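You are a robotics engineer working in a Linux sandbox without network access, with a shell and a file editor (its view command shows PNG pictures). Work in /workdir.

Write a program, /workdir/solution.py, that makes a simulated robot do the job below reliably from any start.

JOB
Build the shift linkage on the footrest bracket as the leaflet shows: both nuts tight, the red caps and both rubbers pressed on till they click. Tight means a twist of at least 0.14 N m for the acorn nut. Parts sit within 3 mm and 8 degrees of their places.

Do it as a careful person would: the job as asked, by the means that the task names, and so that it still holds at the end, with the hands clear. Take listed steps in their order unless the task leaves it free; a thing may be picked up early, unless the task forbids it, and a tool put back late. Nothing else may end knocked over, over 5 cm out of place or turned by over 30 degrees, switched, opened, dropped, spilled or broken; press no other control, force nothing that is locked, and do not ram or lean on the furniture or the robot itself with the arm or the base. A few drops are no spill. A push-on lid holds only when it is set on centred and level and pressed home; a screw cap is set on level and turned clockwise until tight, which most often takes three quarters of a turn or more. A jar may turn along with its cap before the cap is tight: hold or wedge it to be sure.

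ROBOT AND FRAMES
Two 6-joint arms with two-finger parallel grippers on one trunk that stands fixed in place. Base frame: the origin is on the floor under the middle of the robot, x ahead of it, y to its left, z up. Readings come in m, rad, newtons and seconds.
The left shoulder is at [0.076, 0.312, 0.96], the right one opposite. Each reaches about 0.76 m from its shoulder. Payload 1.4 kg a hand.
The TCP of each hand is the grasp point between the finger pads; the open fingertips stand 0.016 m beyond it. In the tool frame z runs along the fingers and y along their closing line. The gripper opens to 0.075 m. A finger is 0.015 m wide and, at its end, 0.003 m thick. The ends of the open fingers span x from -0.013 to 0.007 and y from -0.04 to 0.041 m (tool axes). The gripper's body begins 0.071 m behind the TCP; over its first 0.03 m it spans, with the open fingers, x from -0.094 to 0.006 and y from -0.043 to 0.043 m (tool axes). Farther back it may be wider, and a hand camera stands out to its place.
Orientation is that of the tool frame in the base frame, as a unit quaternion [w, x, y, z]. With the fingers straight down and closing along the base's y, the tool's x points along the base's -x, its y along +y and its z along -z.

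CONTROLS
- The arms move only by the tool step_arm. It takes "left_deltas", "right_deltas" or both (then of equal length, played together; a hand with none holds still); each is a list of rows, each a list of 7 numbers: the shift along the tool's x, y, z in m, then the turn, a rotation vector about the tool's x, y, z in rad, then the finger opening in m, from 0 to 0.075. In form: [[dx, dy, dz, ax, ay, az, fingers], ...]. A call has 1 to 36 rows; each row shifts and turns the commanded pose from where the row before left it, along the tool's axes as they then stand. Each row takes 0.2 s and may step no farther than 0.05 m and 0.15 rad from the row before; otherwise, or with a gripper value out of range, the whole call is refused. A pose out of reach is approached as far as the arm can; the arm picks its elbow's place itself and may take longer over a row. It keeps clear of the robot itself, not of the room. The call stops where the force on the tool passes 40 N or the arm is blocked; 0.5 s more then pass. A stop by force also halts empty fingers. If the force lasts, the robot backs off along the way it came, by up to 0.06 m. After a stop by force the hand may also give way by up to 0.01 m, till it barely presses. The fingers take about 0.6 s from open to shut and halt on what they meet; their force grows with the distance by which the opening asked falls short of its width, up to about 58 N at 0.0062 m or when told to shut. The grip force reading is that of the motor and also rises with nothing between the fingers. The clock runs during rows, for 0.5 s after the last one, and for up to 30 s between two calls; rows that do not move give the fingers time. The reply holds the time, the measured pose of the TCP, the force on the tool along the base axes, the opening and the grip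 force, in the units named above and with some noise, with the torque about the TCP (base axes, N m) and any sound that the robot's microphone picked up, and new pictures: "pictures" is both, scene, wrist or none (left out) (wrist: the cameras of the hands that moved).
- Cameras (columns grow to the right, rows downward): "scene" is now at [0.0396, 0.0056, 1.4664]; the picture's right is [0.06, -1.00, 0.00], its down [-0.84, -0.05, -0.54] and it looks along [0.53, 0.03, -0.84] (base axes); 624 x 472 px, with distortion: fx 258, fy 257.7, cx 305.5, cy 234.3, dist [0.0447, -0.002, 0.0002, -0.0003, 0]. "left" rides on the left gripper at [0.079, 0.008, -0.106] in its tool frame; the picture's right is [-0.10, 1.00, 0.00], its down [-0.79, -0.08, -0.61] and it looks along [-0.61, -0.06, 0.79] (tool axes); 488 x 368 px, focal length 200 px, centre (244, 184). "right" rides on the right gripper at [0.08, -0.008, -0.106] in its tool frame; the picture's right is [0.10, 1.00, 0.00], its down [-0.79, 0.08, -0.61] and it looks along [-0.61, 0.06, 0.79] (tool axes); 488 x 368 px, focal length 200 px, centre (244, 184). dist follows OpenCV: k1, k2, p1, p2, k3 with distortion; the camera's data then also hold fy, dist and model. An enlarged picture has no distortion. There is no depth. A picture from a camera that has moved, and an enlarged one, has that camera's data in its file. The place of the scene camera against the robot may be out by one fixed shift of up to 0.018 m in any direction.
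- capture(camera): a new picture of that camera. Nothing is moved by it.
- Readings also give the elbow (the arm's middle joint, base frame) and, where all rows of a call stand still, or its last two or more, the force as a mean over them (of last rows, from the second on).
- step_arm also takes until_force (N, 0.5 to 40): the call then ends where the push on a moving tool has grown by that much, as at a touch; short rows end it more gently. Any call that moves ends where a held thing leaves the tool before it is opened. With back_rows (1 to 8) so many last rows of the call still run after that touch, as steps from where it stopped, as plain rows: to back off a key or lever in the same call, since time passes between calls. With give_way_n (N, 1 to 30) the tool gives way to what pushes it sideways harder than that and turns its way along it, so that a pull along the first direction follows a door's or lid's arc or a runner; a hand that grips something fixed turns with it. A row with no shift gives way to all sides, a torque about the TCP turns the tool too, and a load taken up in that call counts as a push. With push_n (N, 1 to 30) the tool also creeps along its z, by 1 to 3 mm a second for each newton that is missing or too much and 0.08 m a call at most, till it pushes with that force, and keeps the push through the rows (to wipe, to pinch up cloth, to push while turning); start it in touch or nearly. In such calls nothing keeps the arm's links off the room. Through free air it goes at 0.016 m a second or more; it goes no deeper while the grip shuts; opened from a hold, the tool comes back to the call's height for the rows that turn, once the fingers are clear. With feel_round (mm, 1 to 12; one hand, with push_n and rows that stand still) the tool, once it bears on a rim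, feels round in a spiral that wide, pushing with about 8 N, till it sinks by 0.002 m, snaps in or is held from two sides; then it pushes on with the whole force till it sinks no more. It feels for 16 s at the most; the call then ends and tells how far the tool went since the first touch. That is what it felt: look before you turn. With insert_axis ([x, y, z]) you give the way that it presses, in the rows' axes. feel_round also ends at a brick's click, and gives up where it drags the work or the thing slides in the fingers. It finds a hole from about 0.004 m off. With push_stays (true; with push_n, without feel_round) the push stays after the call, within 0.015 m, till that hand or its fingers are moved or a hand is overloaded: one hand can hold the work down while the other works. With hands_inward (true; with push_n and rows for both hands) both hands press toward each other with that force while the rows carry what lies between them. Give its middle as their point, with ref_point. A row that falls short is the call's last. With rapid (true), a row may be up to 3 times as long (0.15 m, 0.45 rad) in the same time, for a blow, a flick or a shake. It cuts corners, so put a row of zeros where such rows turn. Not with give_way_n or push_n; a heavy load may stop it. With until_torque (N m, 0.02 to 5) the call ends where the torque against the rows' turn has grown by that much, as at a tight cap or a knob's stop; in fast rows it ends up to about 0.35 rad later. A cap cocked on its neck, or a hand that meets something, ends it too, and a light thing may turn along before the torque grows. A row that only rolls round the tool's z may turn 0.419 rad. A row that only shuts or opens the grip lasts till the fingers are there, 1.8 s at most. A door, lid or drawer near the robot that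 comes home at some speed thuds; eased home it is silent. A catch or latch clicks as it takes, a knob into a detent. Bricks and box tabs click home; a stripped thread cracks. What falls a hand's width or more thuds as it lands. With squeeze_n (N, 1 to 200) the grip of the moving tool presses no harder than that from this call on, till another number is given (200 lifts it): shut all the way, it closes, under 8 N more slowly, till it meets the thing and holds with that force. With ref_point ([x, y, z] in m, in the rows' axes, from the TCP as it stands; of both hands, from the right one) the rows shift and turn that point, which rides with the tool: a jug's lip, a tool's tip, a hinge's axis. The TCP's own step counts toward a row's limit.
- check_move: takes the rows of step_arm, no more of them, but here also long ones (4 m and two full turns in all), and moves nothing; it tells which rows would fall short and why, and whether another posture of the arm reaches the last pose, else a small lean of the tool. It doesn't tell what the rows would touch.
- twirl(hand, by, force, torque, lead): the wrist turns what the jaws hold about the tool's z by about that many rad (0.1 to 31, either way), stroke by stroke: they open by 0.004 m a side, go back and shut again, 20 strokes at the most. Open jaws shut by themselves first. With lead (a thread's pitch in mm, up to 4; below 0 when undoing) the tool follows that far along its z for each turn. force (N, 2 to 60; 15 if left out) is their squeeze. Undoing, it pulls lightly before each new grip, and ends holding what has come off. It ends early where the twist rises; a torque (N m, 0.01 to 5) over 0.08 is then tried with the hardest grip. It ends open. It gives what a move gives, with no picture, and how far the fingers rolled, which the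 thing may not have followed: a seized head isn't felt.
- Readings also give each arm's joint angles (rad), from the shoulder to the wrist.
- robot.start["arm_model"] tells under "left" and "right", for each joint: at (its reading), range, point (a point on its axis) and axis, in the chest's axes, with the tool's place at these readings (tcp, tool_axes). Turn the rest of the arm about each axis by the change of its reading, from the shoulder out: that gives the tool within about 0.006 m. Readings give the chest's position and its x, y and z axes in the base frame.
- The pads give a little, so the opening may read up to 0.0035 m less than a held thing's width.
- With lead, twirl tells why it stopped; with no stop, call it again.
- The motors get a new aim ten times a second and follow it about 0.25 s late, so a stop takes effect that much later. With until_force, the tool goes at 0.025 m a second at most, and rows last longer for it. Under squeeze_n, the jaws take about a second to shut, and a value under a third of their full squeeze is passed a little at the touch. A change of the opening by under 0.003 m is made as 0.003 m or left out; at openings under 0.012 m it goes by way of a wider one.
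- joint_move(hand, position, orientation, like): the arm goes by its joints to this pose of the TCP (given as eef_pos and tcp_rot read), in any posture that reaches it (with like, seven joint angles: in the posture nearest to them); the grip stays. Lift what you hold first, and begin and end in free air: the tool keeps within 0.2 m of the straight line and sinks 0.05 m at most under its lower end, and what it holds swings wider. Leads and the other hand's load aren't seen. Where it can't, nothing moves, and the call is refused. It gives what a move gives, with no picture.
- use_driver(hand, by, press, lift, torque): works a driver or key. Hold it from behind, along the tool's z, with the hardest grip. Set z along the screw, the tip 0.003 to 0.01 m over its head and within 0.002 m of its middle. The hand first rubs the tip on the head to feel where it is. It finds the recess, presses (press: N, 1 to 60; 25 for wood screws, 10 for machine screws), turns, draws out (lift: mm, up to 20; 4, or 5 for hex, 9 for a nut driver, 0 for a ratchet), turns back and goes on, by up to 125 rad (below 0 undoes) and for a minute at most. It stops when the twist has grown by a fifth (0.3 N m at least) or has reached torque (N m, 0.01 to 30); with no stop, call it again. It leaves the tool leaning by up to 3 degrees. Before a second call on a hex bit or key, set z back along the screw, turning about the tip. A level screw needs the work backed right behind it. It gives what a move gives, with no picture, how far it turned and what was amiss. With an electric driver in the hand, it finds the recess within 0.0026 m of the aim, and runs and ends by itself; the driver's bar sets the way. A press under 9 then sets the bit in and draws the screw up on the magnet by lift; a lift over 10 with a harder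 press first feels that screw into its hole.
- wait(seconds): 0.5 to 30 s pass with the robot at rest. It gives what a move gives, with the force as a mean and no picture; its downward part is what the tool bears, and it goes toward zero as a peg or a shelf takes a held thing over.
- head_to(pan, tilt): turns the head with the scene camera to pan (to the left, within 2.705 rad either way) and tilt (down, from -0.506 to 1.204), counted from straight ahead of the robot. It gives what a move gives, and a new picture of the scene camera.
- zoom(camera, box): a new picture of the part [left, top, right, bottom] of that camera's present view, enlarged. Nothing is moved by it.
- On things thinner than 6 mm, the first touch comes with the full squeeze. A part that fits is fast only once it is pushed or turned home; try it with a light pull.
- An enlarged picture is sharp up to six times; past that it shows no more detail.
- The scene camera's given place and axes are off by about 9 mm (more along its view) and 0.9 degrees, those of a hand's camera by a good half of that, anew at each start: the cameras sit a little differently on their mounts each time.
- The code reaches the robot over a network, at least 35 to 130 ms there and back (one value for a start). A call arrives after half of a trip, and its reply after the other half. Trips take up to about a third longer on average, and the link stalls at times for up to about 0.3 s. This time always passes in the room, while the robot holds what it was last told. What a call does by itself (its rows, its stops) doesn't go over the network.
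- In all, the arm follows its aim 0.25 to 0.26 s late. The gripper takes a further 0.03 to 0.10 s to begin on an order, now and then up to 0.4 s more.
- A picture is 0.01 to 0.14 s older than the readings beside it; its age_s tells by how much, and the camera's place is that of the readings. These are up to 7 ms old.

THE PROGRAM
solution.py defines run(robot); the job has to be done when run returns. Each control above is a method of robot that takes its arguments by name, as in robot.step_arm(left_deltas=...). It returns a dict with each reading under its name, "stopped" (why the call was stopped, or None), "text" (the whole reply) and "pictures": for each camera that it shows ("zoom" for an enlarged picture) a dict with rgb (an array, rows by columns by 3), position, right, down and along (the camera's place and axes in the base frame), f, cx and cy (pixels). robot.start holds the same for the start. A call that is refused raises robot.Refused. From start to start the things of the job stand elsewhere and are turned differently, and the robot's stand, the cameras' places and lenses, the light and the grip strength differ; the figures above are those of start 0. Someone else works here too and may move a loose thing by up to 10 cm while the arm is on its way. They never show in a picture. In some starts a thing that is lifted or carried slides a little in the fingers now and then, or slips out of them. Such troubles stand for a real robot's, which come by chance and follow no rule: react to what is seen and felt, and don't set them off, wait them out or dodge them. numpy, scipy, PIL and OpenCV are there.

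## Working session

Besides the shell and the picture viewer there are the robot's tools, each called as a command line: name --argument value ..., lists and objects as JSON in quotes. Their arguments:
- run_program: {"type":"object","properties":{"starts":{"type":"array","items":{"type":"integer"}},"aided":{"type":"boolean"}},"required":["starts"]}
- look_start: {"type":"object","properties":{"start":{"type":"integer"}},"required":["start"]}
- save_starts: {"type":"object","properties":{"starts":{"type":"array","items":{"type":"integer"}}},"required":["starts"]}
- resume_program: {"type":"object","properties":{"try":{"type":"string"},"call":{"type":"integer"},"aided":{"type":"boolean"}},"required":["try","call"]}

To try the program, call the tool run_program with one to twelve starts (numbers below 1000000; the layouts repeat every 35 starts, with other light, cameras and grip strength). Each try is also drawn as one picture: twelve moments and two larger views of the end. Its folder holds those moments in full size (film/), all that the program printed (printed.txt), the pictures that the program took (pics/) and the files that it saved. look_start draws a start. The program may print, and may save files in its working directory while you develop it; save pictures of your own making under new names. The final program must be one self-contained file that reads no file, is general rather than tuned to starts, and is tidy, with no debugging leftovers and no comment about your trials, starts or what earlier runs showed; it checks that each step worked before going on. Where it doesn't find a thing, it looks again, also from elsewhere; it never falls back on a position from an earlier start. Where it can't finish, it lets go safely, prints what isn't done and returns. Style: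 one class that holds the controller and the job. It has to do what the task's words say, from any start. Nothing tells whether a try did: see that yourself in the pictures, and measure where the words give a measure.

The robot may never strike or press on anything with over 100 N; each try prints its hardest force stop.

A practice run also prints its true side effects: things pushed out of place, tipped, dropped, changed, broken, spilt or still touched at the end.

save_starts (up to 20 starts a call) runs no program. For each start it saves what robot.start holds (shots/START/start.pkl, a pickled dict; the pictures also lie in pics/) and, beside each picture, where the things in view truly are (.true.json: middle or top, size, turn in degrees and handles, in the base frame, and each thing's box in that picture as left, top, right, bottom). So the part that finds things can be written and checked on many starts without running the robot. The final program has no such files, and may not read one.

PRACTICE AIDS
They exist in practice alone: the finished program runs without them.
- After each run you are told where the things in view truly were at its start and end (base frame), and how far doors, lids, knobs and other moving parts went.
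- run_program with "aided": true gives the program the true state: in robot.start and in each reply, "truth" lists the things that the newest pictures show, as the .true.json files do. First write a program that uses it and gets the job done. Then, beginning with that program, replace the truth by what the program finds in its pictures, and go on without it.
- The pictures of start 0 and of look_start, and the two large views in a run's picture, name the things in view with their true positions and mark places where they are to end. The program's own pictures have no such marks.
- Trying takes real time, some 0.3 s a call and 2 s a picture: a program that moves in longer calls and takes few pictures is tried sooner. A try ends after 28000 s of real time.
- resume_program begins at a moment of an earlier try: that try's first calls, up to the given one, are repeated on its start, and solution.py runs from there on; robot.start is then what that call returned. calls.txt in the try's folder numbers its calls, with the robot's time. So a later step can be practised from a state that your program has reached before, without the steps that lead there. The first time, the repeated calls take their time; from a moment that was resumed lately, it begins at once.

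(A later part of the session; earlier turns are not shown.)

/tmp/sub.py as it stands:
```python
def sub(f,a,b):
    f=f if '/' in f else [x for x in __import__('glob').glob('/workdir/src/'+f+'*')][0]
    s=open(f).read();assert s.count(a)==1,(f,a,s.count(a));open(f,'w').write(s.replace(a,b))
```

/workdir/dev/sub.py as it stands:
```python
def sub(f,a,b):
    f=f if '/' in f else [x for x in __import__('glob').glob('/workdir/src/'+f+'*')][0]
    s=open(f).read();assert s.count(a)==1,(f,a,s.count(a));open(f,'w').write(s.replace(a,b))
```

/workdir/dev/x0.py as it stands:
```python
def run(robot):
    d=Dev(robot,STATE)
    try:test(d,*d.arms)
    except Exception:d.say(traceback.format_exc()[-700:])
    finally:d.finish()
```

```bash
cd /workdir; cat src/c_*.py; cat dev/hooks.py dev/build.py dev/lk.py dev/st.py
```

```text
# ---------------------------------------------------------------- the station, the parts, the hand

PIVOT, SHAFT, POST = (-5, 40), (-5, -100), (20, 100)
CRANK = 45
TOE = (75, -30)
TRAY = (-125, 175, -330, 330)
MAT_LEVEL = -4
PERCHES = {"rod": (120, -10, 16), "washer": (-75, 255, 14)}


def casting_outline(inset):
    return np.vstack([circle(21.31 - inset, SHAFT, 10, (181, 354)), circle(23.27 - inset, POST, 10, (-6, 148)),
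                      [inset - 28.56, 44.49]])


def fixture_solids():
    return [
        solid(rectangle(109.41, 269.42), 1.57, 14),
        solid(casting_outline(0), 14, 21.52),
        solid(casting_outline(0), 21.52, 23.90, casting_outline(1.8), rims="", sides=False),
        *[cylinder(16.18, 23.90, 26, centre) for centre in (PIVOT, SHAFT, POST)],
        *[cylinder(7.02, 23.90, 27.06, (0, y), corners=6, rims="h", sides=False) for y in (-5, -55)],
        *stud(5.05, 26, 55.77, PIVOT, 0.98),
        solid(rectangle(12.12, 12.12, SHAFT), 26, 42.67, rims="h"),
        *stud(5.05, 42.67, 55.77, SHAFT, 0.98),
        *stud(8.85, 26, 106.57, POST, 4, top=6.25),
        solid(rectangle(35.03, 169.97, (120, -10)), 1.57, 8),
        *[solid(rectangle(25.78, 19.76, (120, y)), 8, 16.05, rims="h") for y in (60, -80)],
        solid(rectangle(39.91, 39.91, (-75, 255)), 1.57, 8),
        solid(rectangle(28, 16, (-75, 255)), 8, 14, rims="", sides=False)]


def rim_solids():
    solids = []
    for out, half, yaw in ((147.15, 310, 0), (147.15, 310, 180), (327.17, 130, 90), (327.17, 130, 270)):
        side = pose([25, 0, 5.02]) @ turn(EZ, yaw * DEG) @ pose([out, 0, 0])
        solids += [cylinder(2.33, -half, half, corners=12, rims="", at=side @ turn(EX, np.pi / 2)),
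                   solid(rectangle(1.6, 2 * half), -9, 0, at=side, rims="", sides=False)]
    return solids


def bushing_solids():
    return [cylinder(14, 0, 3.8), cylinder(8.95, 3.8, 15.8), cylinder(5.35, 0, 15.8, bore=True)]


def lever_solids():
    return [cylinder(17.9, 0, 11.9), cylinder(9.3, 0, 11.9, bore=True),
            bar(CRANK, 7.5, 11.5, np.pi), bar(np.hypot(*TOE), 7.5, 11.5, np.arctan2(*TOE[::-1])),
            *stud(3, 11.5, 27.7, (-CRANK, 0), 0.6), *stud(4.95, 11.5, 47.6, TOE, 2.5, top=3.4)]


def washer_solids():
    return [cylinder(13.9, 0, 2.9), cylinder(5.9, 0, 2.9, bore=True)]


def arm_solids():
    return [cylinder(15.95, 0, 18.5), solid(rectangle(12.5, 12.5), 0, 18.5, bore=True),
            bar(CRANK, 7.8, 15.5, np.pi), *stud(2.9, 15.5, 32.6, (-CRANK, 0), 0.6)]


def nut_solids():
    return [cylinder(10.95, 0, 10.6, corners=6), cylinder(10.95, 10.6, 10.8, top=10.3, corners=6, rims="h", sides=False),
            *dome(9.15, 10.8, 18.9), cylinder(5.2, 0, 10, rims="l", bore=True)]


def rod_solids():
    ends = [(0, 70), (0, -70)]
    return [*[cylinder(8.9, 0, 8, end) for end in ends], *[cylinder(3.4, 0, 8, end, bore=True) for end in ends],
            *[solid(rectangle(7.0, 16, (0, y)), 0.9, 7.1) for y in (54, -54)],
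            cylinder(3.2, -46, 46, corners=16, at=pose([0, 0, 4]) @ turn(EX, np.pi / 2), rims="")]


def cap_solids():
    return [cylinder(7.5, 0, 11.7), cylinder(7.5, 11.7, 14, top=1, rims=""), cylinder(3.2, 0, 9, rims="l", bore=True)]


def rubber_solids(radius, core, bore, chamfer, ribs, neck, lip, length, crown):
    return [*[cylinder(radius, low, high, corners=24) for low, high in ribs],
            cylinder(chamfer, 0, ribs[0][0], top=radius, corners=24, rims="l"),
            cylinder(core, 1, neck, corners=24, rims=""), cylinder(bore, 0, 10, corners=24, rims="l", bore=True),
            cylinder(core, neck, lip, top=radius, corners=24, rims="h"),
            cylinder(radius, lip, length, top=crown, corners=24, rims="h")]


def peg_rubber_solids():
    ribs = [(1.7, 6.5)] + [(3.05 + 8.66 * k, 6.5 + 8.66 * k) for k in range(1, 9)]
    return rubber_solids(16.95, 15.65, 10.4, 16.1, ribs, 80, 85.2, 87.3, 13.9)


def toe_rubber_solids():
    ribs = [(1.35 + 7.75 * k, 4.5 + 7.75 * k) for k in range(5)]
    return rubber_solids(11, 9.75, 6.4, 10, ribs, 39.4, 41.1, 43.1, 8.1)


FINGER_LAYERS = [  # z, then the back in x and the inner and outer face in y; the front is at x = 6
    (16, -4.74, 0, 2.37), (14, -6.67, 0, 3.05), (4, -16.16, 0, 4.84), (-8, -26.8, 0.63, 6.91),
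    (-14, -32.2, 1.02, 8.7), (-22, -39.6, 1.52, 12.11), (-34, -50.12, 2.24, 17.15), (-44, -60.28, 2.86, 21.34)]


def finger_solids(side, opening=0):
    outlines = [np.array([[6, outer], [back, outer], [back, inner], [6, inner]])[::side] * [1, side]
                + [0, side * opening / 2] for _, back, inner, outer in FINGER_LAYERS]
    return [solid(outlines[k + 1], FINGER_LAYERS[k + 1][0], FINGER_LAYERS[k][0], outlines[k], rims="" if k else "h")
            for k in range(len(outlines) - 1)]


FIXTURES = make_shape(fixture_solids())
STATION = make_shape(fixture_solids() + rim_solids())
FINGERS = {side: make_shape(finger_solids(side)) for side in (1, -1)}
PALM = make_shape([solid(rectangle(100, 130, (-44, 0)), -200, -44)])


def hand_screens(opening):
    return [(FINGERS[side], pose([0, side * opening / 2, 0]), -0.7) for side in (1, -1)] + [(PALM, EYE, -0.7)]


def box_points(low, high, spacing):
    axes = [np.linspace(a, b, int(np.ceil((b - a) / spacing)) + 1) for a, b in zip(low, high)]
    points = np.array(list(product(*axes)))
    return points[(np.isclose(points, low) | np.isclose(points, high)).any(1)]


BODY_POINTS = np.vstack([box_points((-100, -55, -100), (8, 55, -53), 24),
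                         box_points((-80, -38, -240), (-8, 38, -120), 40),
                         apply(pose([79.5, 0, -106]) @ turn(EY, -0.66), box_points((-60, -21, -14), (13, 21, 13), 22))])


def finger_points():
    layers, points = np.array(FINGER_LAYERS)[::-1], []
    for z in (16, 11, 5, -2, -10, -19, -28, -37, -45):
        back, inner, outer = (np.interp(z, layers[:, 0], layers[:, k]) for k in (1, 2, 3))
        points += product(np.linspace(back, 6, int((6 - back) / (7 if z > -5 else 12)) + 2),
                          np.outer([-1, 1], [inner + 0.01, outer]).ravel(), [z])
    return np.array(points)


HAND_POINTS = np.vstack([finger_points(), BODY_POINTS])
HAND_MARGINS = np.digitize(-HAND_POINTS[:, 2], [5, 40])


def hand_points(opening):
    outward = np.sign(HAND_POINTS[:, 1:2]) * (HAND_POINTS[:, 2:] > -50) * EY
    return HAND_POINTS + np.multiply.outer(opening, outward) / 2


LEANS = (-20, -10, 0, 10, 20, 30, 38, 45)


def rest(width, tips, yaws=(0,), spots=((0, 0),), leans=LEANS, lying=EYE, rolls=(EYE,), cost=0):
    """Grips that take a part from where it stands or lies on level ground.

    Of the fingertips' heights and their spots, the earlier ones are preferred.
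    """
    grips, costs = [], []
    for (i, tip), (j, spot), yaw, lean, roll in product(enumerate(tips), enumerate(spots), yaws, leans, rolls):
        fingers = roll @ pose([*spot, tip + 0.8 * bool(lean)]) @ downward(yaw * DEG, lean * DEG)
        grips.append(inv(lying) @ fingers @ pose([-0.5 - 7 * np.sin(lean * DEG), 0, -16]))
        costs.append(cost + 0.5 * i + 0.3 * j + 2 * (1 + fingers[2, 2]))
    return Record(pose=lying, widths=np.full(len(grips), width), grips=np.array(grips), costs=np.array(costs))


def on_side(axis_height, length):
    return pose([-length / 2, 0, axis_height]) @ turn(EY, np.pi / 2)


def both_ways(*yaws):
    return [yaw + half for yaw in yaws for half in (0, 180)]


ROUND = 24


def turns(count):
    return turn(EZ, np.arange(count) * 2 * np.pi / count)


def make_way(T, symmetry, fallen=False):
    """How a part rests: turned tells whether its heading matters, lying whether its ends can be mixed up."""
    lying = abs(T[2, 2]) < 0.5 and not fallen
    return Record(pose=T, fallen=fallen, lying=lying, turned=symmetry < ROUND or lying or fallen)


def with_grips(way, rests, shape):
    """Gives a way those grips of some rests in which the open hand does not touch the part."""
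    grips, widths, costs = (np.concatenate([vars(each)[name] for each in rests]) for name in ("grips", "widths", "costs"))
    points = apply(grips, hand_points(widths + 10))
    free = np.all([(points @ s.faces.T - s.offsets > 2).any(-1)
                   | (np.linalg.norm(points - s.middle, axis=-1) > s.radius + 2) for s in shape.solids], (0, 2))
    way.grips, way.widths, way.costs = grips[free], widths[free], costs[free]
    return way


def make_kind(solids, symmetry, squeeze, *ways, soft=0, tumbles=(), handles=()):
    """A kind of part, with a list of rests for each way in which it comes.

    soft is the diameter of one that gives in a grip. tumbles are the tilts and spins, in degrees, at which
    it may lie after a fall, and handles the middles and diameters of round places to take it by then.
    """
    shape = make_shape(solids)
    middle = pose(-shape.points.mean(0))
    fallen = [turn(EY, tilt * DEG) @ turn(EZ, spin * DEG) @ middle for tilt, spin in tumbles]
    return Record(shape=shape, symmetry=symmetry, squeeze=squeeze, soft=soft, handles=handles,
                  ways=[with_grips(make_way(rests[0].pose, symmetry), rests, shape) for rests in ways],
                  tumbles=[make_way(on_ground(shape, T), symmetry, True) for T in fallen])


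def on_ground(shape, T):
    return raised(T, -apply(T, shape.points)[:, 2].min())


def fallen_way(kind, T):
    """The way of a part that lies askew at T, with grips across its handles besides the usual ones."""
    way = make_way(turn(EZ, -np.arctan2(T[1, 2], T[0, 2])) @ pose(R=T[:3, :3]), kind.symmetry, True)
    rests = [kind.ways[0]]
    for k, (middle, width) in enumerate(kind.handles):
        x, y, z = apply(way.pose, middle)
        rests.append(rest(width, [z - 5.5, z - 3], both_ways(0), [(x, y)], lying=way.pose, cost=0.7 * k))
    points = apply(way.pose, kind.shape.points)
    (x, y, z), length = (points.min(0) + points.max(0)) / 2, np.ptp(points[:, 0])
    if np.ptp(points[:, 1]) < 30:
        rests.append(rest(length, [z - 4], both_ways(90), [(x, y)], lying=way.pose, cost=1))
    return with_grips(way, rests, kind.shape)


ROD_ROLLS = pose([0, 0, 4]) @ turn(EY, np.arange(-40, 41, 10) * DEG) @ pose([0, 0, -4])
KINDS = {
    "bushing": make_kind(bushing_solids(), ROUND, 30, [rest(17.6, [8.5, 10.5, 6.5])],
                         tumbles=[(25, 0), (55, 0), (113, 0), (180, 0)], handles=[((0, 0, 10), 17.6), ((0, 0, 2), 27.7)]),
    "lever": make_kind(lever_solids(), 1, 45, [rest(35.7, [2.5, 5], both_ways(-40, -25, -10, 5, 20))],
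                       tumbles=[(0, 0), (90, 104), (90, -61), (139, -87)],
                       handles=[((0, 0, 6), 35.7), ((*TOE, 30), 9.8), ((-CRANK, 0, 21), 5.9)]),
    "washer": make_kind(washer_solids(), ROUND, 25, [rest(27.6, [-1, 0.5], leans=(-10, 0, 10, 20))],
                        tumbles=[(20, 0), (40, 0), (65, 0)], handles=[((0, 0, 1.5), 27.6)]),
    "arm": make_kind(arm_solids(), 1, 45, [rest(31.7, [5, 9], both_ways(-40, -20, 0, 20, 40))],
                     tumbles=[(0, 0), (90, 101), (90, -101), (166, 0)], handles=[((0, 0, 9), 31.7), ((-CRANK, 0, 25), 5.7)]),
    "nut": make_kind(nut_solids(), 6, 30, [rest(19, [3.5, 6])],
                     tumbles=[(90, 30)], handles=[((0, 0, 6), 21)]),
    "rod": make_kind(rod_solids(), 2, 45, [rest(6.2, [-2, 0.5], [-90], [(0, 0), (0, 18), (0, -18), (0, 34), (0, -34)],
                                                leans=(-10, 0, 10, 20, 30), rolls=ROD_ROLLS)],
                     tumbles=[(0, 0)]),
    "cap": make_kind(cap_solids(), ROUND, 12, [rest(14.9, [4, 6, 7.5])],
                     tumbles=[(90, 0), (170, 0)], handles=[((0, 0, 6.5), 14.9)]),
    "peg rubber": make_kind(peg_rubber_solids(), ROUND, 20,
                            [rest(33, [4, 9, 12], both_ways(0), [(12, 0), (24, 0), (0, 0)], (-30, *LEANS), on_side(16.3, 87))],
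                            [rest(33, [58])], soft=33.9),
    "toe rubber": make_kind(toe_rubber_solids(), ROUND, 15,
                            [rest(21, [2, 5], both_ways(0), [(3, 0), (9, 0)], (-30, *LEANS), on_side(10.5, 43)),
                             rest(43, [2, 6, 9], both_ways(90), lying=on_side(10.5, 43), cost=1.5)],
                            [rest(21, [22])], soft=22),
}


def make_part(kind, T, way=None):
    """A part; score and merit tell how well the hand's and the head's camera last saw it there.

    Its lead is the point that goes onto a stud.
    """
    return Record(kind=kind, shape=KINDS[kind].shape, pose=T, surveyed=T, way=way, lead=np.zeros(3), sight=EZ,
                  score=0.0, merit=0.0, trust=0.0, doubt=None, astray=None, fast=False)


def shape_in_grip(part, width):
    kind = KINDS[part.kind]
    return squashed(kind.shape, part.pose[1, :3], width / kind.soft) if width < kind.soft else kind.shape


def mouth(part, T):
    """Where the part's hole opens, in the tool frame that T leads to; of the rod's eyes, the one by the camera."""
    ends = [[0, 70, 4], [0, -70, 4]] if part.kind == "rod" else [[0, 0, 4]]
    return max(apply(T @ part.pose, ends), key=lambda point: point[0])


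def ground_level(x, y):
    return 0 if TRAY[0] < x < TRAY[1] and TRAY[2] < y < TRAY[3] else MAT_LEVEL


import pickle,json,time,traceback,base64,zlib,copy as _copy
np.set_printoptions(suppress=True,precision=2,linewidth=220)
U=np.array([1,1,1,DEG,DEG,DEG])
def fmt(v):return '['+' '.join(f'{x:.1f}' for x in np.ravel(v))+']'
LAST=[];_match=match
def match(views,carrier,doubt,mount,targets,screens=(),*a,**k):
    r=_match(views,carrier,doubt,mount,targets,screens,*a,**k)
    if targets[0].shape is STATION:LAST[:]=views,targets,r[0],screens
    return r
class Dev(Fitter):
    n=0;tag='';S=None;first=None
    def __init__(s,robot,state=None):
        s.looks=[];s.lines=[];s.things={};s.checks={};s.heads=[]
        if state is None:Fitter.__init__(s,robot)
        else:
            s.__dict__.update(pickle.loads(zlib.decompress(base64.b64decode(state))));s.robot=robot;s.clicks=0
            for p in [*s.loose,*s.built.values(),*[a.held for a in s.arms if a.held]]:
                p.shape=KINDS[p.kind].shape;p.astray=None;p.trust=getattr(p,'trust',0.);p.doubt=getattr(p,'doubt',{'lever':LOOSE_LEVER_DOUBT,'arm':SWIVEL_DOUBT}.get(p.kind))
                for k,v in vars(make_part(p.kind,p.pose)).items():vars(p).setdefault(k,v)
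                if p.way is not None and not getattr(p.way,'fallen',0):p.way=min(KINDS[p.kind].ways,key=lambda w:abs(w.pose-p.way.pose).sum())
            vars(s).setdefault('troubled',set());vars(s).setdefault('missed',[]);s.first_scene=overview([unpack(v) for v in s.first['views']],s.first['head'])
            s.take_in(robot.start);s.update_maps()
    def note(s,*a):s.lines.append(f'{s.n:4d} '+' '.join(map(str,a)))
    def say(s,*a):s.note(*a);print(s.n,*a)
    def checkpoint(s,name):
        d={k:v for k,v in s.__dict__.items() if k not in('robot','looks','lines','checks','maps','seen','heads','call','truth','survey','first_scene','find')}
        d['readings']={k:v for k,v in s.readings.items() if k not in('pictures','text','arm_model','truth')}
        big=[s.first,s.clutter,s.things,*[x for K in KINDS.values() for x in(K.shape,*K.ways)],*[a.chain for a in s.arms]]
        s.checks[str(name)]=(s.n,_copy.deepcopy(d,{id(b):b for b in big}))
        if isinstance(name,str):s.note('CHECKPOINT',name)
    def call(s,name,**kw):
        s.n+=1;r=Fitter.call(s,name,**kw)
        if name not in('zoom','capture'):
            h=kw.get('hand') or('left' if 'left_deltas' in kw else 'right');rows=np.array(kw.get(h+'_deltas',[[0]*7]));a=s.arms[h=='right']
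            extra=[l for l in r['text'].split('\n') if not l.startswith(('time_s','left_','right_','chest','head pan','left joints','right joints','truth'))]
            s.note(name[:4],h[0],len(rows),'cmd',fmt(true_pose(a)[:3,:3]@rows[:,:3].sum(0)*1000),'at',fmt(true_pose(a)[:3,3]),'F',fmt(s.reading(a,'ft_force')),'T',s.reading(a,'torque'),'w',f"{s.reading(a,'width')*1000:.1f}/{s.reading(a,'grip_force'):.0f}",{k:v for k,v in kw.items() if 'deltas' not in k} or '',str(r['stopped'] or '')[:200],' '.join(extra)[:300])
        if r.get('truth'):
            s.truth=r['truth']
        return r
    def head_views(s):
        s.things={};call=s.call
        def spy(name,**kw):
            r=call(name,**kw)
            for t in r.get('truth') or []:s.things[t['name'],round(t['centre'][0],3),round(t['centre'][1],3)]=t
            return r
        s.call=spy
        try:V=Fitter.head_views(s)
        finally:del s.call
        if s.S is None and s.things:s.S=station_of({'truth':list(s.things.values())})
        s.heads.append(dict(n=s.n,views=[pack(v) for v in V],head=s.head,S=s.S,things=list(s.things.values()),built={k:(p.kind,p.pose) for k,p in s.built.items()}))
        if s.clutter is None:s.first=s.heads[-1]
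        return V
    def look(s,arm,part=None,close=True):
        T0=true_pose(arm);sc=Fitter.look(s,arm,part,close);V,tg,T,scr=LAST
        names=['station']+[p.kind for p in [*s.built.values(),*filter(None,[arm.held,part])]]
        s.looks.append(dict(n=s.n,hand=arm.hand,views=[pack(v) for v in V],T=T,mount=arm.mount,width=1000*s.reading(arm,'width'),targets=[(k,t.pose,t.riding,t.score) for k,t in zip(names,tg)],loose=bool(part)))
        o=f'    look sc {sc:.2f}/{tg[0].count} d {fmt(gap(T0,T)/U)} aim {aim_depth(arm):.1f}'
        if s.built:o+=' built '+' '.join(f'{p.score:.2f}' for p in s.built.values())
        if 'lever' in s.built:o+=f" lv {heading(s.built['lever'].pose)/DEG:.1f}"
        if part:o+=f' {part.kind} {part.score:.2f} at {fmt(part.pose[:3,3])} {heading(part.pose)/DEG:.1f}'
        if arm.held:P=true_pose(arm)@arm.held.pose;o+=f' held {arm.held.score:.2f} slid {fmt(gap(arm.held.grip,arm.held.pose)/U)} at {fmt(P[:3,3])} tilt {fmt(P[:2,2]/DEG)} yaw {heading(P)/DEG:.1f}'
        s.note(o+s.truly(arm));s.checkpoint(s.n);return sc
    def truly(s,arm):
        if not arm.held or s.S is None:return ''
        P=(true_pose(arm)@arm.held.pose)[:3,3];c=[t for t in getattr(s,'truth',[]) if NAMES.get(t['name'])==arm.held.kind]
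        if not c:return ''
        t=min(c,key=lambda t:np.linalg.norm(np.array(t['centre'])*1000-s.S-P))
        return f" TRUE {fmt(np.array(t['centre'])*1000-s.S)} t{t['tilt']} y{t['yaw']+90}"
    def pick(s,part,plan):
        s.note('PICK',part.kind,plan.arm.hand,'cost',round(plan.cost,2),'relay' if plan.way else 'direct','from',fmt(part.pose[:3,3]),'z',fmt(plan.pick[:3,2]*10),'x',fmt(plan.pick[:3,0]*10),'place z',fmt(plan.place[:3,2]*10),'x',fmt(plan.place[:3,0]*10),'open',plan.opening)
        return Fitter.pick(s,part,plan)
    def place(s,step,plan):
        s.note('PLACE',step.name);Fitter.place(s,step,plan);b=s.built[step.name];s.note('BUILT',step.name,f'{b.score:.2f}',fmt(gap(s.seat(step),b.pose)/U),b.fast)
    def press_home(s,step):
        s.checkpoint('press '+step.name);s.note('PRESS',step.name);Fitter.press_home(s,step)
    def tap_on(s,arm,seat,height,enter,free):
        def spy(force):
            r=enter(force);s.note('TAP',force,r);return r
        return Fitter.tap_on(s,arm,seat,height,spy,free)
    def carry_out(s,step):
        if step.name in s.built and s.built[step.name].fast:return
        s.checkpoint(step.name);s.note('STEP',step.name,f'cpu {time.process_time():.0f} sim {s.readings["time_s"]:.0f}');Fitter.carry_out(s,step);s.finish()
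    def prepare(s):
        if s.head is None:Fitter.prepare(s)
    def survey(s):
        s.checkpoint(f'survey{s.n}');Fitter.survey(s);o=[]
        T=truth_parts(list(s.things.values()),s.S) if s.things and s.S is not None else []
        for p in s.loose:
            m=p.shape.points.mean(0);e=min([np.linalg.norm(apply(t.pose,m)-apply(p.pose,m)) for t in T if t.kind==p.kind],default=0)
            o.append(f'{p.kind[:3]} {p.merit:.2f}'+(f' t{p.trust:.2f}' if p.way.lying else f' F{np.arccos(p.pose[2,2])/DEG:.0f}' if p.way.fallen else '')+(f'({e:.0f}mm)' if e>3 else ''))
        s.note('SURVEY',*o)
        if s.things and s.S is not None:s.note('TRUTH',*[f"{NAMES[t['name']][:3]}{fmt(np.array(t['centre'])*1000-s.S)}t{t['tilt']:.0f}" for t in s.things.values() if t['name'] in NAMES and (abs(t['centre'][0]*1000-s.S[0])<75 and abs(t['centre'][1]*1000-s.S[1])<140 or t['tilt']>3 and 'rubber' not in t['name'])])
    def finish(s):
        open('log.txt','w').write('\n'.join(s.lines)+'\n');pickle.dump(s.looks,open('looks.pkl','wb'));pickle.dump(s.checks,open('checks.pkl','wb'));pickle.dump(s.heads,open('heads.pkl','wb'))
def pack(v):return dict(jpg=cv2.imencode('.jpg',v.rgb,[cv2.IMWRITE_JPEG_QUALITY,96,cv2.IMWRITE_JPEG_SAMPLING_FACTOR,cv2.IMWRITE_JPEG_SAMPLING_FACTOR_444])[1],f=v.f,centre=v.centre)
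def unpack(d):return make_view(dict(rgb=cv2.imdecode(d['jpg'],1),f=d['f'],cx=d['centre'][0]+.5,cy=d['centre'][1]+.5,position=[0,0,0],right=EX,down=EY,along=EZ))
def station_of(r):
    for t in r['truth']:
        if t['name']=='washer rest':return np.array(t['centre'])*1000-[-75,255,7]
    for t in r['truth']:
        if t['name']=='shift rod':return np.array(t['centre'])*1000-[120,-10,20]
import sys,glob,pickle,base64,zlib
s='\n\n\n'.join(open(f).read().strip('\n') for f in sorted(glob.glob('/workdir/src/*.py')))+'\n'
if len(sys.argv)>1:
    s+='\n\n'+open('/workdir/dev/hooks.py').read()+open('/workdir/dev/truth.py').read()
    st=None
    if len(sys.argv)>3:
        n,b=pickle.load(open(glob.glob(f'/workdir/runs/{sys.argv[2]}*/checks.pkl')[0],'rb'))[sys.argv[3]];b.get('first') or b.update(first=pickle.load(open(glob.glob(f'/workdir/runs/{sys.argv[2]}*/heads.pkl')[0],'rb'))[1]);b=pickle.dumps(b);st=base64.b64encode(zlib.compress(b)).decode();print('call',n)
    s+=f'STATE={st!r}\n'+open(f'/workdir/dev/{sys.argv[1]}.py').read()
    if 'def run(' not in open(f'/workdir/dev/{sys.argv[1]}.py').read():s+=open('/workdir/dev/x0.py').read()
open('/workdir/solution.py','w').write(s)
# lk.py RUN a b : compact trace: one line per look with the moves before it
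import sys,re,glob
run,a,b=sys.argv[1],int(sys.argv[2]),int(sys.argv[3]);mv=[];F=at=''
def c(s):return s.replace('-0.0','0').replace('0.0','0') if 0 else ' '.join('0' if abs(float(x))<.05 else x for x in s.split())
for l in open(sorted(glob.glob(f'/workdir/runs/{run}*/log.txt'))[0]):
    m=re.match(r' *(\d+) +(.*)',l)
    if not m or not a<=int(m[1])<=b or 'CHECKP' in l:continue
    n,l=m[1],m[2]
    if m:=re.match(r'step . \d+ cmd \[(.*?)\] at \[(.*?)\] F \[(.*?)\] T \[.*?\] w (\S+)(.*)',l):
        mv.append(f'{float(m[1].split()[2]):.0f}'+(m[5].strip() and ' '+m[5].strip()[:70]));F=' '.join(f'{float(x):.0f}' for x in m[3].split())+' w'+m[4];at=m[2]
    elif l.startswith('look'):
        o=f"{n} dz {','.join(mv)} F {F} sc{l[8:12]}";mv=[]
        if m:=re.search(r'held (\S+) slid \[(.*?)\] at \[(.*?)\] tilt \[(.*?)\] yaw (\S+)( TRUE .*)?',l):o+=f" h{m[1]} [{c(m[3])}] t[{c(m[4])}] y{m[5]}"+(f" sl[{c(m[2])}]" if 's' in sys.argv[4:] else '')+(m[6] or '').replace('.0','').replace('TRUE','T')
        else:o+=f' tcp[{at}]'+re.sub(r'.*?\]','',l,count=1)
        print(o)
    else:print(n,l[:170])
# st.py RUN : per step: calls, taps, held-part bias near the seat (est - true; along-sight, across, z)
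exec(open('/workdir/dev/common.py').read());src('c_parts');import re
def arr(s):return np.array(s.split(),float)
for d in sorted(glob.glob(f'/workdir/runs/{sys.argv[1]}*/log.txt')):
    print(d.split('/')[-2]);rows=[];cur=None
    for l in open(d):
        n=int(l.split()[0]) if l.split()[0].isdigit() else 0
        if m:=re.search(r'PICK (.*?) (left|right) cost (\S+) (\w+) from \[(.*?)\].*place z \[(.*?)\] x \[(.*?)\]',l):
            cur=dict(kind=m[1],hand=m[2][0],n=n,how=m[4],src=arr(m[5]),z=arr(m[6])/10,x=arr(m[7])/10,e=[],taps=0,said='',end=n,place=0);rows.append(cur)
        if not cur:continue
        if 'PLACE' in l:cur['place']=n
        if 'TAP' in l:cur['taps']+=1
        if 'SAID' in l and not cur['said'] and 'built' not in l:cur['said']=l.split('SAID')[1].strip()[:50]
        if 'BUILT' in l or 'SAID' in l and cur['end']==cur['n']:cur['end']=n
        if m:=re.search(r'held \S+ slid \[(.*?)\] at \[(.*?)\] tilt \[(.*?)\] yaw (\S+) TRUE \[(.*?)\]',l):
            P=arr(m[2]);K=KINDS[cur['kind']].shape.points;t=arr(m[3])*DEG;T=pose(P,rot([-t[1],t[0],0])@rot([0,0,float(m[4])*DEG]))
            if cur['place'] and abs(P[1])<130 and P[2]<112:cur['e'].append(apply(T,(K.max(0)+K.min(0))/2)-arr(m[5]))
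    for r in rows:
        o=''
        if r['e']:
            e=np.mean(r['e'][:6],0);s=unit((106*r['z']-79.5*r['x'])*[1,1,0]);o=f"far {e@s:4.1f} side {np.cross(s,e)[2]:4.1f} z {e[2]:4.1f}"
        print(f" {r['n']:4d} {r['kind'][:6]:6s} {r['hand']} {r['how'][0]} from {r['src'][0]:4.0f},{r['src'][1]:4.0f} pick {r['place']-r['n'] if r['place'] else 0:3d} place {r['end']-r['place'] if r['place'] else 0:3d} taps {r['taps']} {o} {r['said']}")
```

```bash
cd /workdir; python3 dev/lk.py 047_start15 1495 1640 | cut -c1-170; cat dev/r1.py dev/x0.py; sed -n 1,20p tmp/ed2.py | cut -c1-200
```

```text
1495 dz  F  sc0.46 tcp[] aim -1.5 built 0.00 0.00 0.00 0.00 0.00 0.00 0.00 0.00 lv -0.2 cap 0.80 at [125.9 -350.2 -4.4] 0.0
1498 dz 0 {'squeeze_n': 12} F -0 -0 1 w14.0/15 sc0.51 tcp[126.7 -346.6 15.4] aim -1.4 built 0.00 0.00 0.00 0.00 0.00 0.00 0.00 0.00 lv -0.2 cap 0.64 at [128.1 -348.4 -4.4
1501 dz 25 F -1 -0 -0 w14.0/15 sc0.48 h0.75 [119.2 -349.7 11.2] t[0.5 0.6] y0.2 T [123 -346 20] t1 y-79
1501 PLACE shift arm's cap
1504 dz 54 F -2 -1 0 w14.0/15 sc0.67 h0.87 [-46.1 -101.4 89.2] t[-1.3 -0.4] y59.9 T [-48 -101 96] t1 y-19
1510 dz -28,1,1,1 F -1 -1 -1 w14.0/16 sc0.67 h0.74 [-53.6 -99.6 62.6] t[1.8 -0.1] y59.8 T [-52 -100 68] t1 y-18
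1514 dz -0,0 F 1 0 -0 w14.0/15 sc0.71 h0.80 [-50.5 -98.7 61.1] t[0.2 -0.3] y59.9 T [-49 -99 67] t1 y-18
1517 dz -2 F 0 -1 0 w14.0/15 sc0.73 h0.80 [-48.0 -98.9 61.9] t[-0.5 -0.2] y59.8 T [-47 -99 68] t1 y-19
1520 dz -3 F -1 0 -0 w14.0/15 sc0.71 h0.80 [-48.5 -99.2 60.0] t[-0.7 -0.3] y59.7 T [-48 -99 66] t1 y-19
1523 dz -2 F 0 0 4 w14.0/16 sc0.73 h0.77 [-48.5 -99.1 60.1] t[-0.7 -0.3] y59.7 T [-48 -99 66] t1 y-19
1526 dz -3 F -2 -1 3 w14.0/15 sc0.73 h0.79 [-48.6 -99.1 60.2] t[-0.6 -0.3] y59.8 T [-48 -99 66] t1 y-19
1526 TAP 4 False
1530 dz 5,4 F -1 0 1 w14.0/16 sc0.70 h0.85 [-47.3 -99.2 58.5] t[0.2 0] y60.2 T [-50 -100 66] t1 y-18
1536 dz 3,3,-1,-1 F 0 1 -0 w14.0/16 sc0.71 h0.83 [-54.6 -101.1 63.9] t[0.4 0.1] y60.4 T [-53 -101 69] t1 y-18
1540 dz -1,-1 F 1 -0 1 w14.0/15 sc0.70 h0.78 [-49.6 -98.6 61.9] t[-0.1 -0.1] y60.2 T [-48 -99 68] t1 y-18
1543 dz -2 F -0 -0 1 w14.0/15 sc0.63 h0.78 [-48.6 -97.7 61.3] t[-0.2 -0.2] y60.1 T [-47 -98 67] t1 y-18
1546 dz -3 F 0 -0 2 w14.0/15 sc0.71 h0.74 [-47.5 -97.2 60.3] t[-0.5 -0.3] y60.2 T [-46 -97 66] t1 y-18
1549 dz -3 F -0 -0 3 w14.0/15 sc0.70 h0.81 [-46.9 -97.4 59.9] t[-0.9 -0.4] y60.3 T [-46 -97 66] t1 y-18
1552 dz -4 F -1 0 3 w14.0/16 sc0.72 h0.79 [-47.0 -97.3 60.2] t[-0.7 -0.6] y60.3 T [-46 -97 66] t1 y-18
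1555 dz -4 F -1 0 3 w14.0/15 sc0.72 h0.77 [-47.1 -97.5 60.1] t[-0.8 -0.7] y60.3 T [-46 -98 66] t1 y-18
1558 dz -4 F 1 1 3 w14.0/15 sc0.73 h0.79 [-47.3 -97.6 60.3] t[-0.8 -0.6] y60.4 T [-46 -98 66] t1 y-18
1561 dz -4 F 0 0 5 w14.0/15 sc0.73 h0.77 [-47.8 -97.9 60.3] t[-0.7 -0.6] y60.4 T [-46 -98 66] t1 y-18
1564 dz -4 F 1 1 6 w14.0/15 sc0.73 h0.79 [-48.1 -98.1 60.3] t[-0.7 -0.5] y60.5 T [-47 -98 66] t1 y-18
1564 TAP 7 False
1568 dz 20,4 F 0 0 0 w14.0/15 sc0.72 h0.84 [-47.3 -100.4 58.3] t[0.6 0] y60.7 T [-49 -101 66] t1 y-17
1574 dz 3,1,1,1 F 1 -0 -1 w14.0/15 sc0.68 h0.77 [-54.1 -100.9 63.8] t[0.5 0.1] y60.5 T [-53 -101 70] t1 y-18
1578 dz -1,-1 F -1 0 0 w14.0/15 sc0.71 h0.81 [-51.2 -99.2 62.6] t[0.2 -0.1] y60.5 T [-50 -100 69] t1 y-18
1581 dz -0 F -1 -0 0 w14.0/15 sc0.68 h0.79 [-50.8 -99.1 61.6] t[0.2 -0.1] y60.5 T [-50 -99 68] t1 y-18
1584 dz 0 F -2 -0 1 w14.0/16 sc0.70 h0.79 [-50.3 -99.1 62.0] t[0.1 -0.1] y60.6 T [-49 -99 68] t1 y-18
1587 dz -3 F 0 0 1 w14.0/15 sc0.72 h0.75 [-48.8 -99.4 61.0] t[-0.1 0.1] y60.4 T [-48 -100 67] t1 y-18
1590 dz -3 F 0 -0 0 w14.0/15 sc0.71 h0.77 [-47.1 -98.6 59.9] t[-0.6 -0.1] y60.4 T [-46 -99 66] t1 y-18
1593 dz -3 F -0 -0 3 w14.0/15 sc0.73 h0.76 [-47.1 -98.6 60.0] t[-0.8 -0.3] y60.4 T [-46 -99 66] t2 y-18
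1596 dz -4 F -1 -1 3 w14.0/15 sc0.72 h0.75 [-46.8 -98.4 59.8] t[-0.8 -0.3] y60.5 T [-46 -99 66] t2 y-18
1599 dz -4 F -1 0 4 w14.0/16 sc0.72 h0.76 [-47.0 -98.6 59.9] t[-1.1 -0.5] y60.6 T [-46 -99 66] t2 y-18
1602 dz -4 F -0 0 3 w14.0/15 sc0.72 h0.76 [-47.0 -98.7 59.8] t[-1.0 -0.5] y60.6 T [-46 -99 66] t2 y-18
1602 TAP 5 False
1606 dz 12,4 F 1 1 -1 w14.0/15 sc0.71 h0.79 [-48.2 -101.1 58.4] t[0.4 0.1] y61.2 T [-50 -102 66] t1 y-17
1610 dz 4,2 F 1 -0 1 w14.0/15 sc0.72 h0.85 [-52.9 -101.6 65.0] t[-0.1 0] y61.2 T [-51 -102 70] t1 y-17
1616 dz -3,-2,-1,-0 F -2 -1 -0 w14.0/15 sc0.71 h0.78 [-49.3 -100.5 61.5] t[-0.3 0] y61.1 T [-47 -101 67] t1 y-17
1619 dz -2 F -1 -1 0 w14.0/15 sc0.72 h0.82 [-49.4 -100.3 60.6] t[-0.1 0.1] y61.3 T [-47 -100 66] t1 y-17
1622 dz -2 F -0 0 0 w14.0/15 sc0.72 h0.81 [-48.7 -99.9 60.7] t[-0.3 0] y61.4 T [-47 -100 66] t1 y-17
1625 dz -3 F -1 -0 3 w14.0/15 sc0.71 h0.82 [-48.6 -99.8 60.7] t[-0.3 0] y61.4 T [-47 -100 66] t1 y-17
1628 dz -3 F 2 1 4 w14.0/16 sc0.70 h0.81 [-48.4 -99.8 60.5] t[-0.4 -0.1] y61.4 T [-47 -100 66] t1 y-17
1631 dz -4 F 1 1 5 w14.0/15 sc0.71 h0.81 [-48.4 -99.8 60.5] t[-0.5 -0.2] y61.4 T [-47 -100 66] t1 y-17
1631 TAP 5 False
1635 dz 12,4 F -0 -0 -1 w14.0/16 sc0.70 h0.86 [-46.5 -100.6 58.1] t[0.4 0.3] y61.6 T [-49 -101 66] t1 y-16
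_print=print
def run(robot):
    global print
    d=Dev(robot,STATE);t0=time.time()
    def print(*a):d.note('SAID',*a);_print(d.n,*a)
    try:d.work()
    except Exception:print(traceback.format_exc()[-600:])
    finally:d.checkpoint('end');d.finish();_print(f'{time.time()-t0:.0f}s real {time.process_time():.0f}s cpu')
def run(robot):
    d=Dev(robot,STATE)
    try:test(d,*d.arms)
    except Exception:d.say(traceback.format_exc()[-700:])
    finally:d.finish()
exec(open('/workdir/dev/sub.py').read())
def between(f,a,b,new):
    f=__import__('glob').glob('/workdir/src/'+f+'*')[0];s=open(f).read();i=s.index(a);j=s.index(b,i) if b else len(s);open(f,'w').write(s[:i]+new+s[j:])
sub('c_', '''        solid(rectangle(39.91, 39.91, (-75, 255)), 1.57, 8)]''', '''        solid(rectangle(39.91, 39.91, (-75, 255)), 1.57, 8),
        solid(rectangle(28, 16, (-75, 255)), 8, 14, rims="", sides=False)]''')
sub('c_', '''            *dome(9.15, 10.8, 18.9)]''', '''            *dome(9.15, 10.8, 18.9), cylinder(5.2, 0, 10, rims="l", bore=True)]''')
sub('c_', '''cylinder(7.5, 11.7, 14, top=1, rims="")]''', '''cylinder(7.5, 11.7, 14, top=1, rims=""), cylinder(3.2, 0, 9, rims="l", bore=True)]''')
between('c_', 'def make_kind(', 'def make_part(', '''def make_way(T, symmetry, fallen=False):
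    """How a part rests: turned tells whether its heading matters, lying whether its ends can be mixed up."""
    lying = abs(T[2, 2]) < 0.5 and not fallen
    return Record(pose=T, fallen=fallen, lying=lying, turned=symmetry < ROUND or lying or fallen)


def with_grips(way, rests, shape):
    """Gives a way those grips of some rests in which the open hand does not touch the part."""
    grips, widths, costs = (np.concatenate([vars(each)[name] for each in rests]) for name in ("grips", "widths", "costs"))
    points = apply(grips, hand_points(widths + 10))
    free = np.all([(points @ s.faces.T - s.offsets > 2).any(-1)
                   | (np.linalg.norm(points - s.middle, axis=-1) > s.radius + 2) for s in shape.solids], (0, 2))
    way.grips, way.widths, way.costs = grips[free], widths[free], costs[free]
```

```bash
cd /workdir; awk '$1>=1501 && $1<=1565' runs/047_start15/log.txt | grep -v CHECKP | sed -e 's/built.* lv/ lv/' -e 's/slid \[[^]]*\]//' | cut -c1-150; grep PICK runs/047_start15/log.txt | tail -5
```

```text
1501     look sc 0.48/422 d [-4.4 -1.6 -1.5 -0.2 0.1 -0.0] aim -9.5  lv -0.2 held 0.75  at [119.2 -349.7 11.2] tilt [0.5 0.6] yaw 0.2 TRUE [123.0 -346
1501 PLACE shift arm's cap
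1502 step r 18 cmd [-292.5 109.0 54.2] at [-48.8 -101.9 109.8] F [-1.9 -1.0 0.5] T [ 0.   -0.05 -0.01] w 14.0/15   
1504     look sc 0.67/1193 d [0.3 0.2 0.1 0.2 0.0 0.1] aim 0.0  lv 0.1 held 0.87  at [-46.1 -101.4 89.2] tilt [-1.3 -0.4] yaw 59.9 TRUE [-48.0 -101.0 
1505 step r 3 cmd [-2.9 0.9 -27.5] at [-51.6 -100.7 81.1] F [-0.4 0.3 0.2] T [0.   0.01 0.02] w 14.0/16   
1506 step r 1 cmd [-0.3 0.1 1.0] at [-52.0 -101.6 80.8] F [-0.4 -0.1 -0.7] T [ 0.   -0.04  0.  ] w 14.0/15   
1507 step r 1 cmd [-0.0 0.6 1.2] at [-52.8 -101.2 81.0] F [0.5 -0.6 -0.1] T [ 0.   -0.03  0.01] w 14.0/16   
1508 step r 1 cmd [0.5 0.5 1.0] at [-52.4 -100.5 81.6] F [-0.9 -1.1 -0.6] T [ 0.    0.03 -0.01] w 14.0/16   
1510     look sc 0.67/1303 d [0.8 0.8 -0.2 -0.0 -0.1 -0.3] aim -4.2  lv -0.2 held 0.74  at [-53.6 -99.6 62.6] tilt [1.8 -0.1] yaw 59.8 TRUE [-52.0 -10
1511 step r 1 cmd [3.2 0.2 -0.5] at [-50.1 -98.6 80.5] F [1.9 0.0 0.7] T [-0.03  0.03  0.  ] w 14.0/15   
1512 step r 1 cmd [1.0 -0.7 0.2] at [-49.5 -99.4 80.7] F [0.7 0.4 -0.3] T [-0.03  0.03 -0.02] w 14.0/15   
1514     look sc 0.71/1308 d [0.5 0.6 -0.7 0.0 -0.0 0.2] aim -4.7  lv -0.2 held 0.80  at [-50.5 -98.7 61.1] tilt [0.2 -0.3] yaw 59.9 TRUE [-49.0 -99.0
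1515 step r 1 cmd [0.4 -0.2 -2.5] at [-47.7 -98.2 80.6] F [0.3 -0.8 0.2] T [-0.03 -0.03  0.05] w 14.0/15   
1517     look sc 0.73/1272 d [0.9 -0.8 0.3 0.1 -0.1 -0.1] aim -1.7  lv 0.1 held 0.80  at [-48.0 -98.9 61.9] tilt [-0.5 -0.2] yaw 59.8 TRUE [-47.0 -99.
1518 step r 1 cmd [-1.1 -0.7 -2.6] at [-47.0 -99.6 79.2] F [-0.7 0.0 -0.4] T [-0.01  0.01  0.02] w 14.0/15   
1520     look sc 0.71/1265 d [-0.3 0.3 -0.3 -0.0 0.0 0.0] aim -0.9  lv -0.1 held 0.80  at [-48.5 -99.2 60.0] tilt [-0.7 -0.3] yaw 59.7 TRUE [-48.0 -99
1521 step r 1 cmd [-0.7 -0.6 -2.5] at [-47.1 -99.8 78.9] F [0.3 0.2 4.1] T [-0.01  0.06 -0.01] w 14.0/16   
1523     look sc 0.73/1273 d [-0.3 0.6 0.1 -0.0 -0.0 0.1] aim 1.6  lv -0.1 held 0.77  at [-48.5 -99.1 60.1] tilt [-0.7 -0.3] yaw 59.7 TRUE [-48.0 -99.
1524 step r 1 cmd [-4.0 -2.1 -3.4] at [-47.8 -98.9 78.8] F [-1.6 -0.7 2.6] T [ 0.02 -0.02  0.01] w 14.0/15   
1526     look sc 0.73/1274 d [0.4 -0.3 0.3 0.1 -0.0 -0.1] aim 4.7  lv 0.3 held 0.79  at [-48.6 -99.1 60.2] tilt [-0.6 -0.3] yaw 59.8 TRUE [-48.0 -99.0
1526 TAP 4 False
1527 step r 3 cmd [4.4 3.9 4.9] at [-47.7 -98.7 79.4] F [-0.1 0.2 0.9] T [-0.02  0.02 -0.02] w 14.0/16   
1528 step r 1 cmd [-1.0 -1.4 4.0] at [-49.2 -100.1 79.3] F [-0.8 0.0 0.6] T [ 0.04 -0.03 -0.03] w 14.0/16   
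1530     look sc 0.70/1312 d [-0.1 0.8 -0.1 -0.0 -0.1 0.1] aim -3.7  lv 0.2 held 0.85  at [-47.3 -99.2 58.5] tilt [0.2 0.0] yaw 60.2 TRUE [-50.0 -100.
1531 step r 1 cmd [-1.9 -0.8 3.4] at [-50.4 -100.7 79.4] F [0.1 -0.1 -0.1] T [0.02 0.   0.01] w 14.0/15   
1532 step r 1 cmd [-1.2 0.1 3.2] at [-50.7 -100.2 84.5] F [2.1 1.7 -0.2] T [-0.03  0.06  0.01] w 14.0/15   
1533 step r 1 cmd [-0.8 -0.1 -1.3] at [-51.0 -100.1 84.3] F [0.7 0.6 0.2] T [ 0.03  0.   -0.03] w 14.0/16   
1534 step r 1 cmd [-0.6 -0.2 -1.2] at [-52.9 -100.6 82.7] F [0.2 0.7 -0.2] T [-0.01 -0.02  0.01] w 14.0/16   
1536     look sc 0.71/1343 d [0.2 -0.4 -0.1 0.0 0.2 0.0] aim -4.5  lv 0.3 held 0.83  at [-54.6 -101.1 63.9] tilt [0.4 0.1] yaw 60.4 TRUE [-53.0 -101.0
1537 step r 1 cmd [4.5 0.7 -1.1] at [-51.5 -101.8 82.7] F [-2.1 -0.7 -0.1] T [-0.02  0.02 -0.01] w 14.0/16   
1538 step r 1 cmd [3.2 1.1 -1.3] at [-47.9 -99.7 81.1] F [0.9 -0.2 0.6] T [ 0.01  0.02 -0.01] w 14.0/15   
1540     look sc 0.70/1276 d [-0.1 1.1 -0.5 -0.1 -0.2 0.0] aim -3.5  lv -0.1 held 0.78  at [-49.6 -98.6 61.9] tilt [-0.1 -0.1] yaw 60.2 TRUE [-48.0 -9
1541 step r 1 cmd [-0.1 -0.3 -2.5] at [-46.8 -97.9 79.7] F [-0.3 -0.3 0.6] T [0.   0.   0.01] w 14.0/15   
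1543     look sc 0.63/1282 d [-0.1 0.1 0.3 0.1 0.2 -0.1] aim -1.9  lv -0.1 held 0.78  at [-48.6 -97.7 61.3] tilt [-0.2 -0.2] yaw 60.1 TRUE [-47.0 -98.
1544 step r 1 cmd [-0.7 -0.5 -2.6] at [-46.8 -96.3 78.8] F [0.5 -0.5 2.2] T [-0.01  0.06 -0.01] w 14.0/15   
1546     look sc 0.71/1282 d [0.9 -0.9 0.2 0.0 -0.2 -0.0] aim -0.7  lv -0.1 held 0.74  at [-47.5 -97.2 60.3] tilt [-0.5 -0.3] yaw 60.2 TRUE [-46.0 -97
1547 step r 2 cmd [-1.4 -1.7 -2.6] at [-45.0 -98.8 79.3] F [-0.2 -0.4 3.3] T [0.   0.01 0.01] w 14.0/15   
1549     look sc 0.70/1289 d [-0.5 1.3 -0.6 -0.0 -0.1 0.2] aim 2.1  lv -0.4 held 0.81  at [-46.9 -97.4 59.9] tilt [-0.9 -0.4] yaw 60.3 TRUE [-46.0 -97
1550 step r 1 cmd [-5.1 -2.8 -3.5] at [-45.8 -97.5 78.7] F [-1.2 0.0 3.4] T [0.04 0.03 0.  ] w 14.0/16   
1552     look sc 0.72/1285 d [0.2 -0.0 0.2 0.1 0.0 -0.1] aim 5.4  lv 0.1 held 0.79  at [-47.0 -97.3 60.2] tilt [-0.7 -0.6] yaw 60.3 TRUE [-46.0 -97.0 
1553 step r 1 cmd [-5.0 -3.4 -3.5] at [-45.8 -98.6 78.9] F [-0.8 0.3 3.1] T [ 0.01 -0.01 -0.01] w 14.0/15   
1555     look sc 0.72/1308 d [0.2 0.9 0.0 0.0 -0.1 0.1] aim 8.5  lv -0.0 held 0.77  at [-47.1 -97.5 60.1] tilt [-0.8 -0.7] yaw 60.3 TRUE [-46.0 -98.0 
1556 step r 1 cmd [-4.9 -3.2 -3.5] at [-45.9 -98.1 79.0] F [1.0 1.3 3.2] T [ 0.01  0.03 -0.05] w 14.0/15   
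1558     look sc 0.73/1297 d [0.0 0.4 -0.0 0.0 0.1 0.0] aim 11.7  lv 0.1 held 0.79  at [-47.3 -97.6 60.3] tilt [-0.8 -0.6] yaw 60.4 TRUE [-46.0 -98.0 
1559 step r 1 cmd [-4.8 -3.2 -3.5] at [-46.4 -98.0 78.5] F [0.5 0.2 4.9] T [-0.03 -0.01 -0.02] w 14.0/15   
1561     look sc 0.73/1297 d [0.1 -0.0 0.5 -0.1 -0.2 -0.0] aim 14.0  lv 0.2 held 0.77  at [-47.8 -97.9 60.3] tilt [-0.7 -0.6] yaw 60.4 TRUE [-46.0 -98
1562 step r 1 cmd [-4.4 -2.9 -3.5] at [-46.7 -98.6 79.0] F [1.3 1.0 5.8] T [ 0.03 -0.02 -0.07] w 14.0/15   
1564     look sc 0.73/1296 d [0.1 0.4 0.1 0.1 0.0 0.0] aim 16.8  lv 0.1 held 0.79  at [-48.1 -98.1 60.3] tilt [-0.7 -0.5] yaw 60.5 TRUE [-47.0 -98.0 6
1564 TAP 7 False
1565 step r 3 cmd [24.5 17.3 20.2] at [-46.6 -96.1 79.4] F [-1.9 -1.6 0.7] T [0.05 0.01 0.  ] w 14.0/15   
1341 PICK cap left cost 0.5 direct from [161.2 218.1 -0.1] z [5.0 0.0 -8.7] x [-8.7 0.0 -5.0] place z [5.0 -0.0 -8.7] x [-8.7 0.1 -5.0] open 29.9
1470 PICK cap right cost 0.5 direct from [126.1 -349.5 -4.4] z [2.5 -4.3 -8.7] x [-4.3 7.5 -5.0] place z [5.0 0.0 -8.7] x [-8.7 -0.1 -5.0] open 29.9
1808 PICK cap right cost 1.71 direct from [125.8 -344.2 -4.0] z [3.1 -5.3 -7.9] x [-3.9 6.8 -6.2] place z [6.2 -0.2 -7.9] x [-7.9 0.3 -6.2] open 22.9
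2018 PICK peg rubber right cost 2.13 direct from [122.7 -296.5 18.8] z [3.7 -4.5 -8.1] x [-4.0 -8.7 3.0] place z [9.4 0.0 -3.4] x [-3.4 0.0 -9.4] open 48
2226 PICK toe rubber right cost 2.09 direct from [75.7 -236.9 10.8] z [6.1 -3.6 -7.1] x [-6.1 3.6 -7.1] place z [0.0 7.1 -7.1] x [0.0 7.1 7.1] open 36
```

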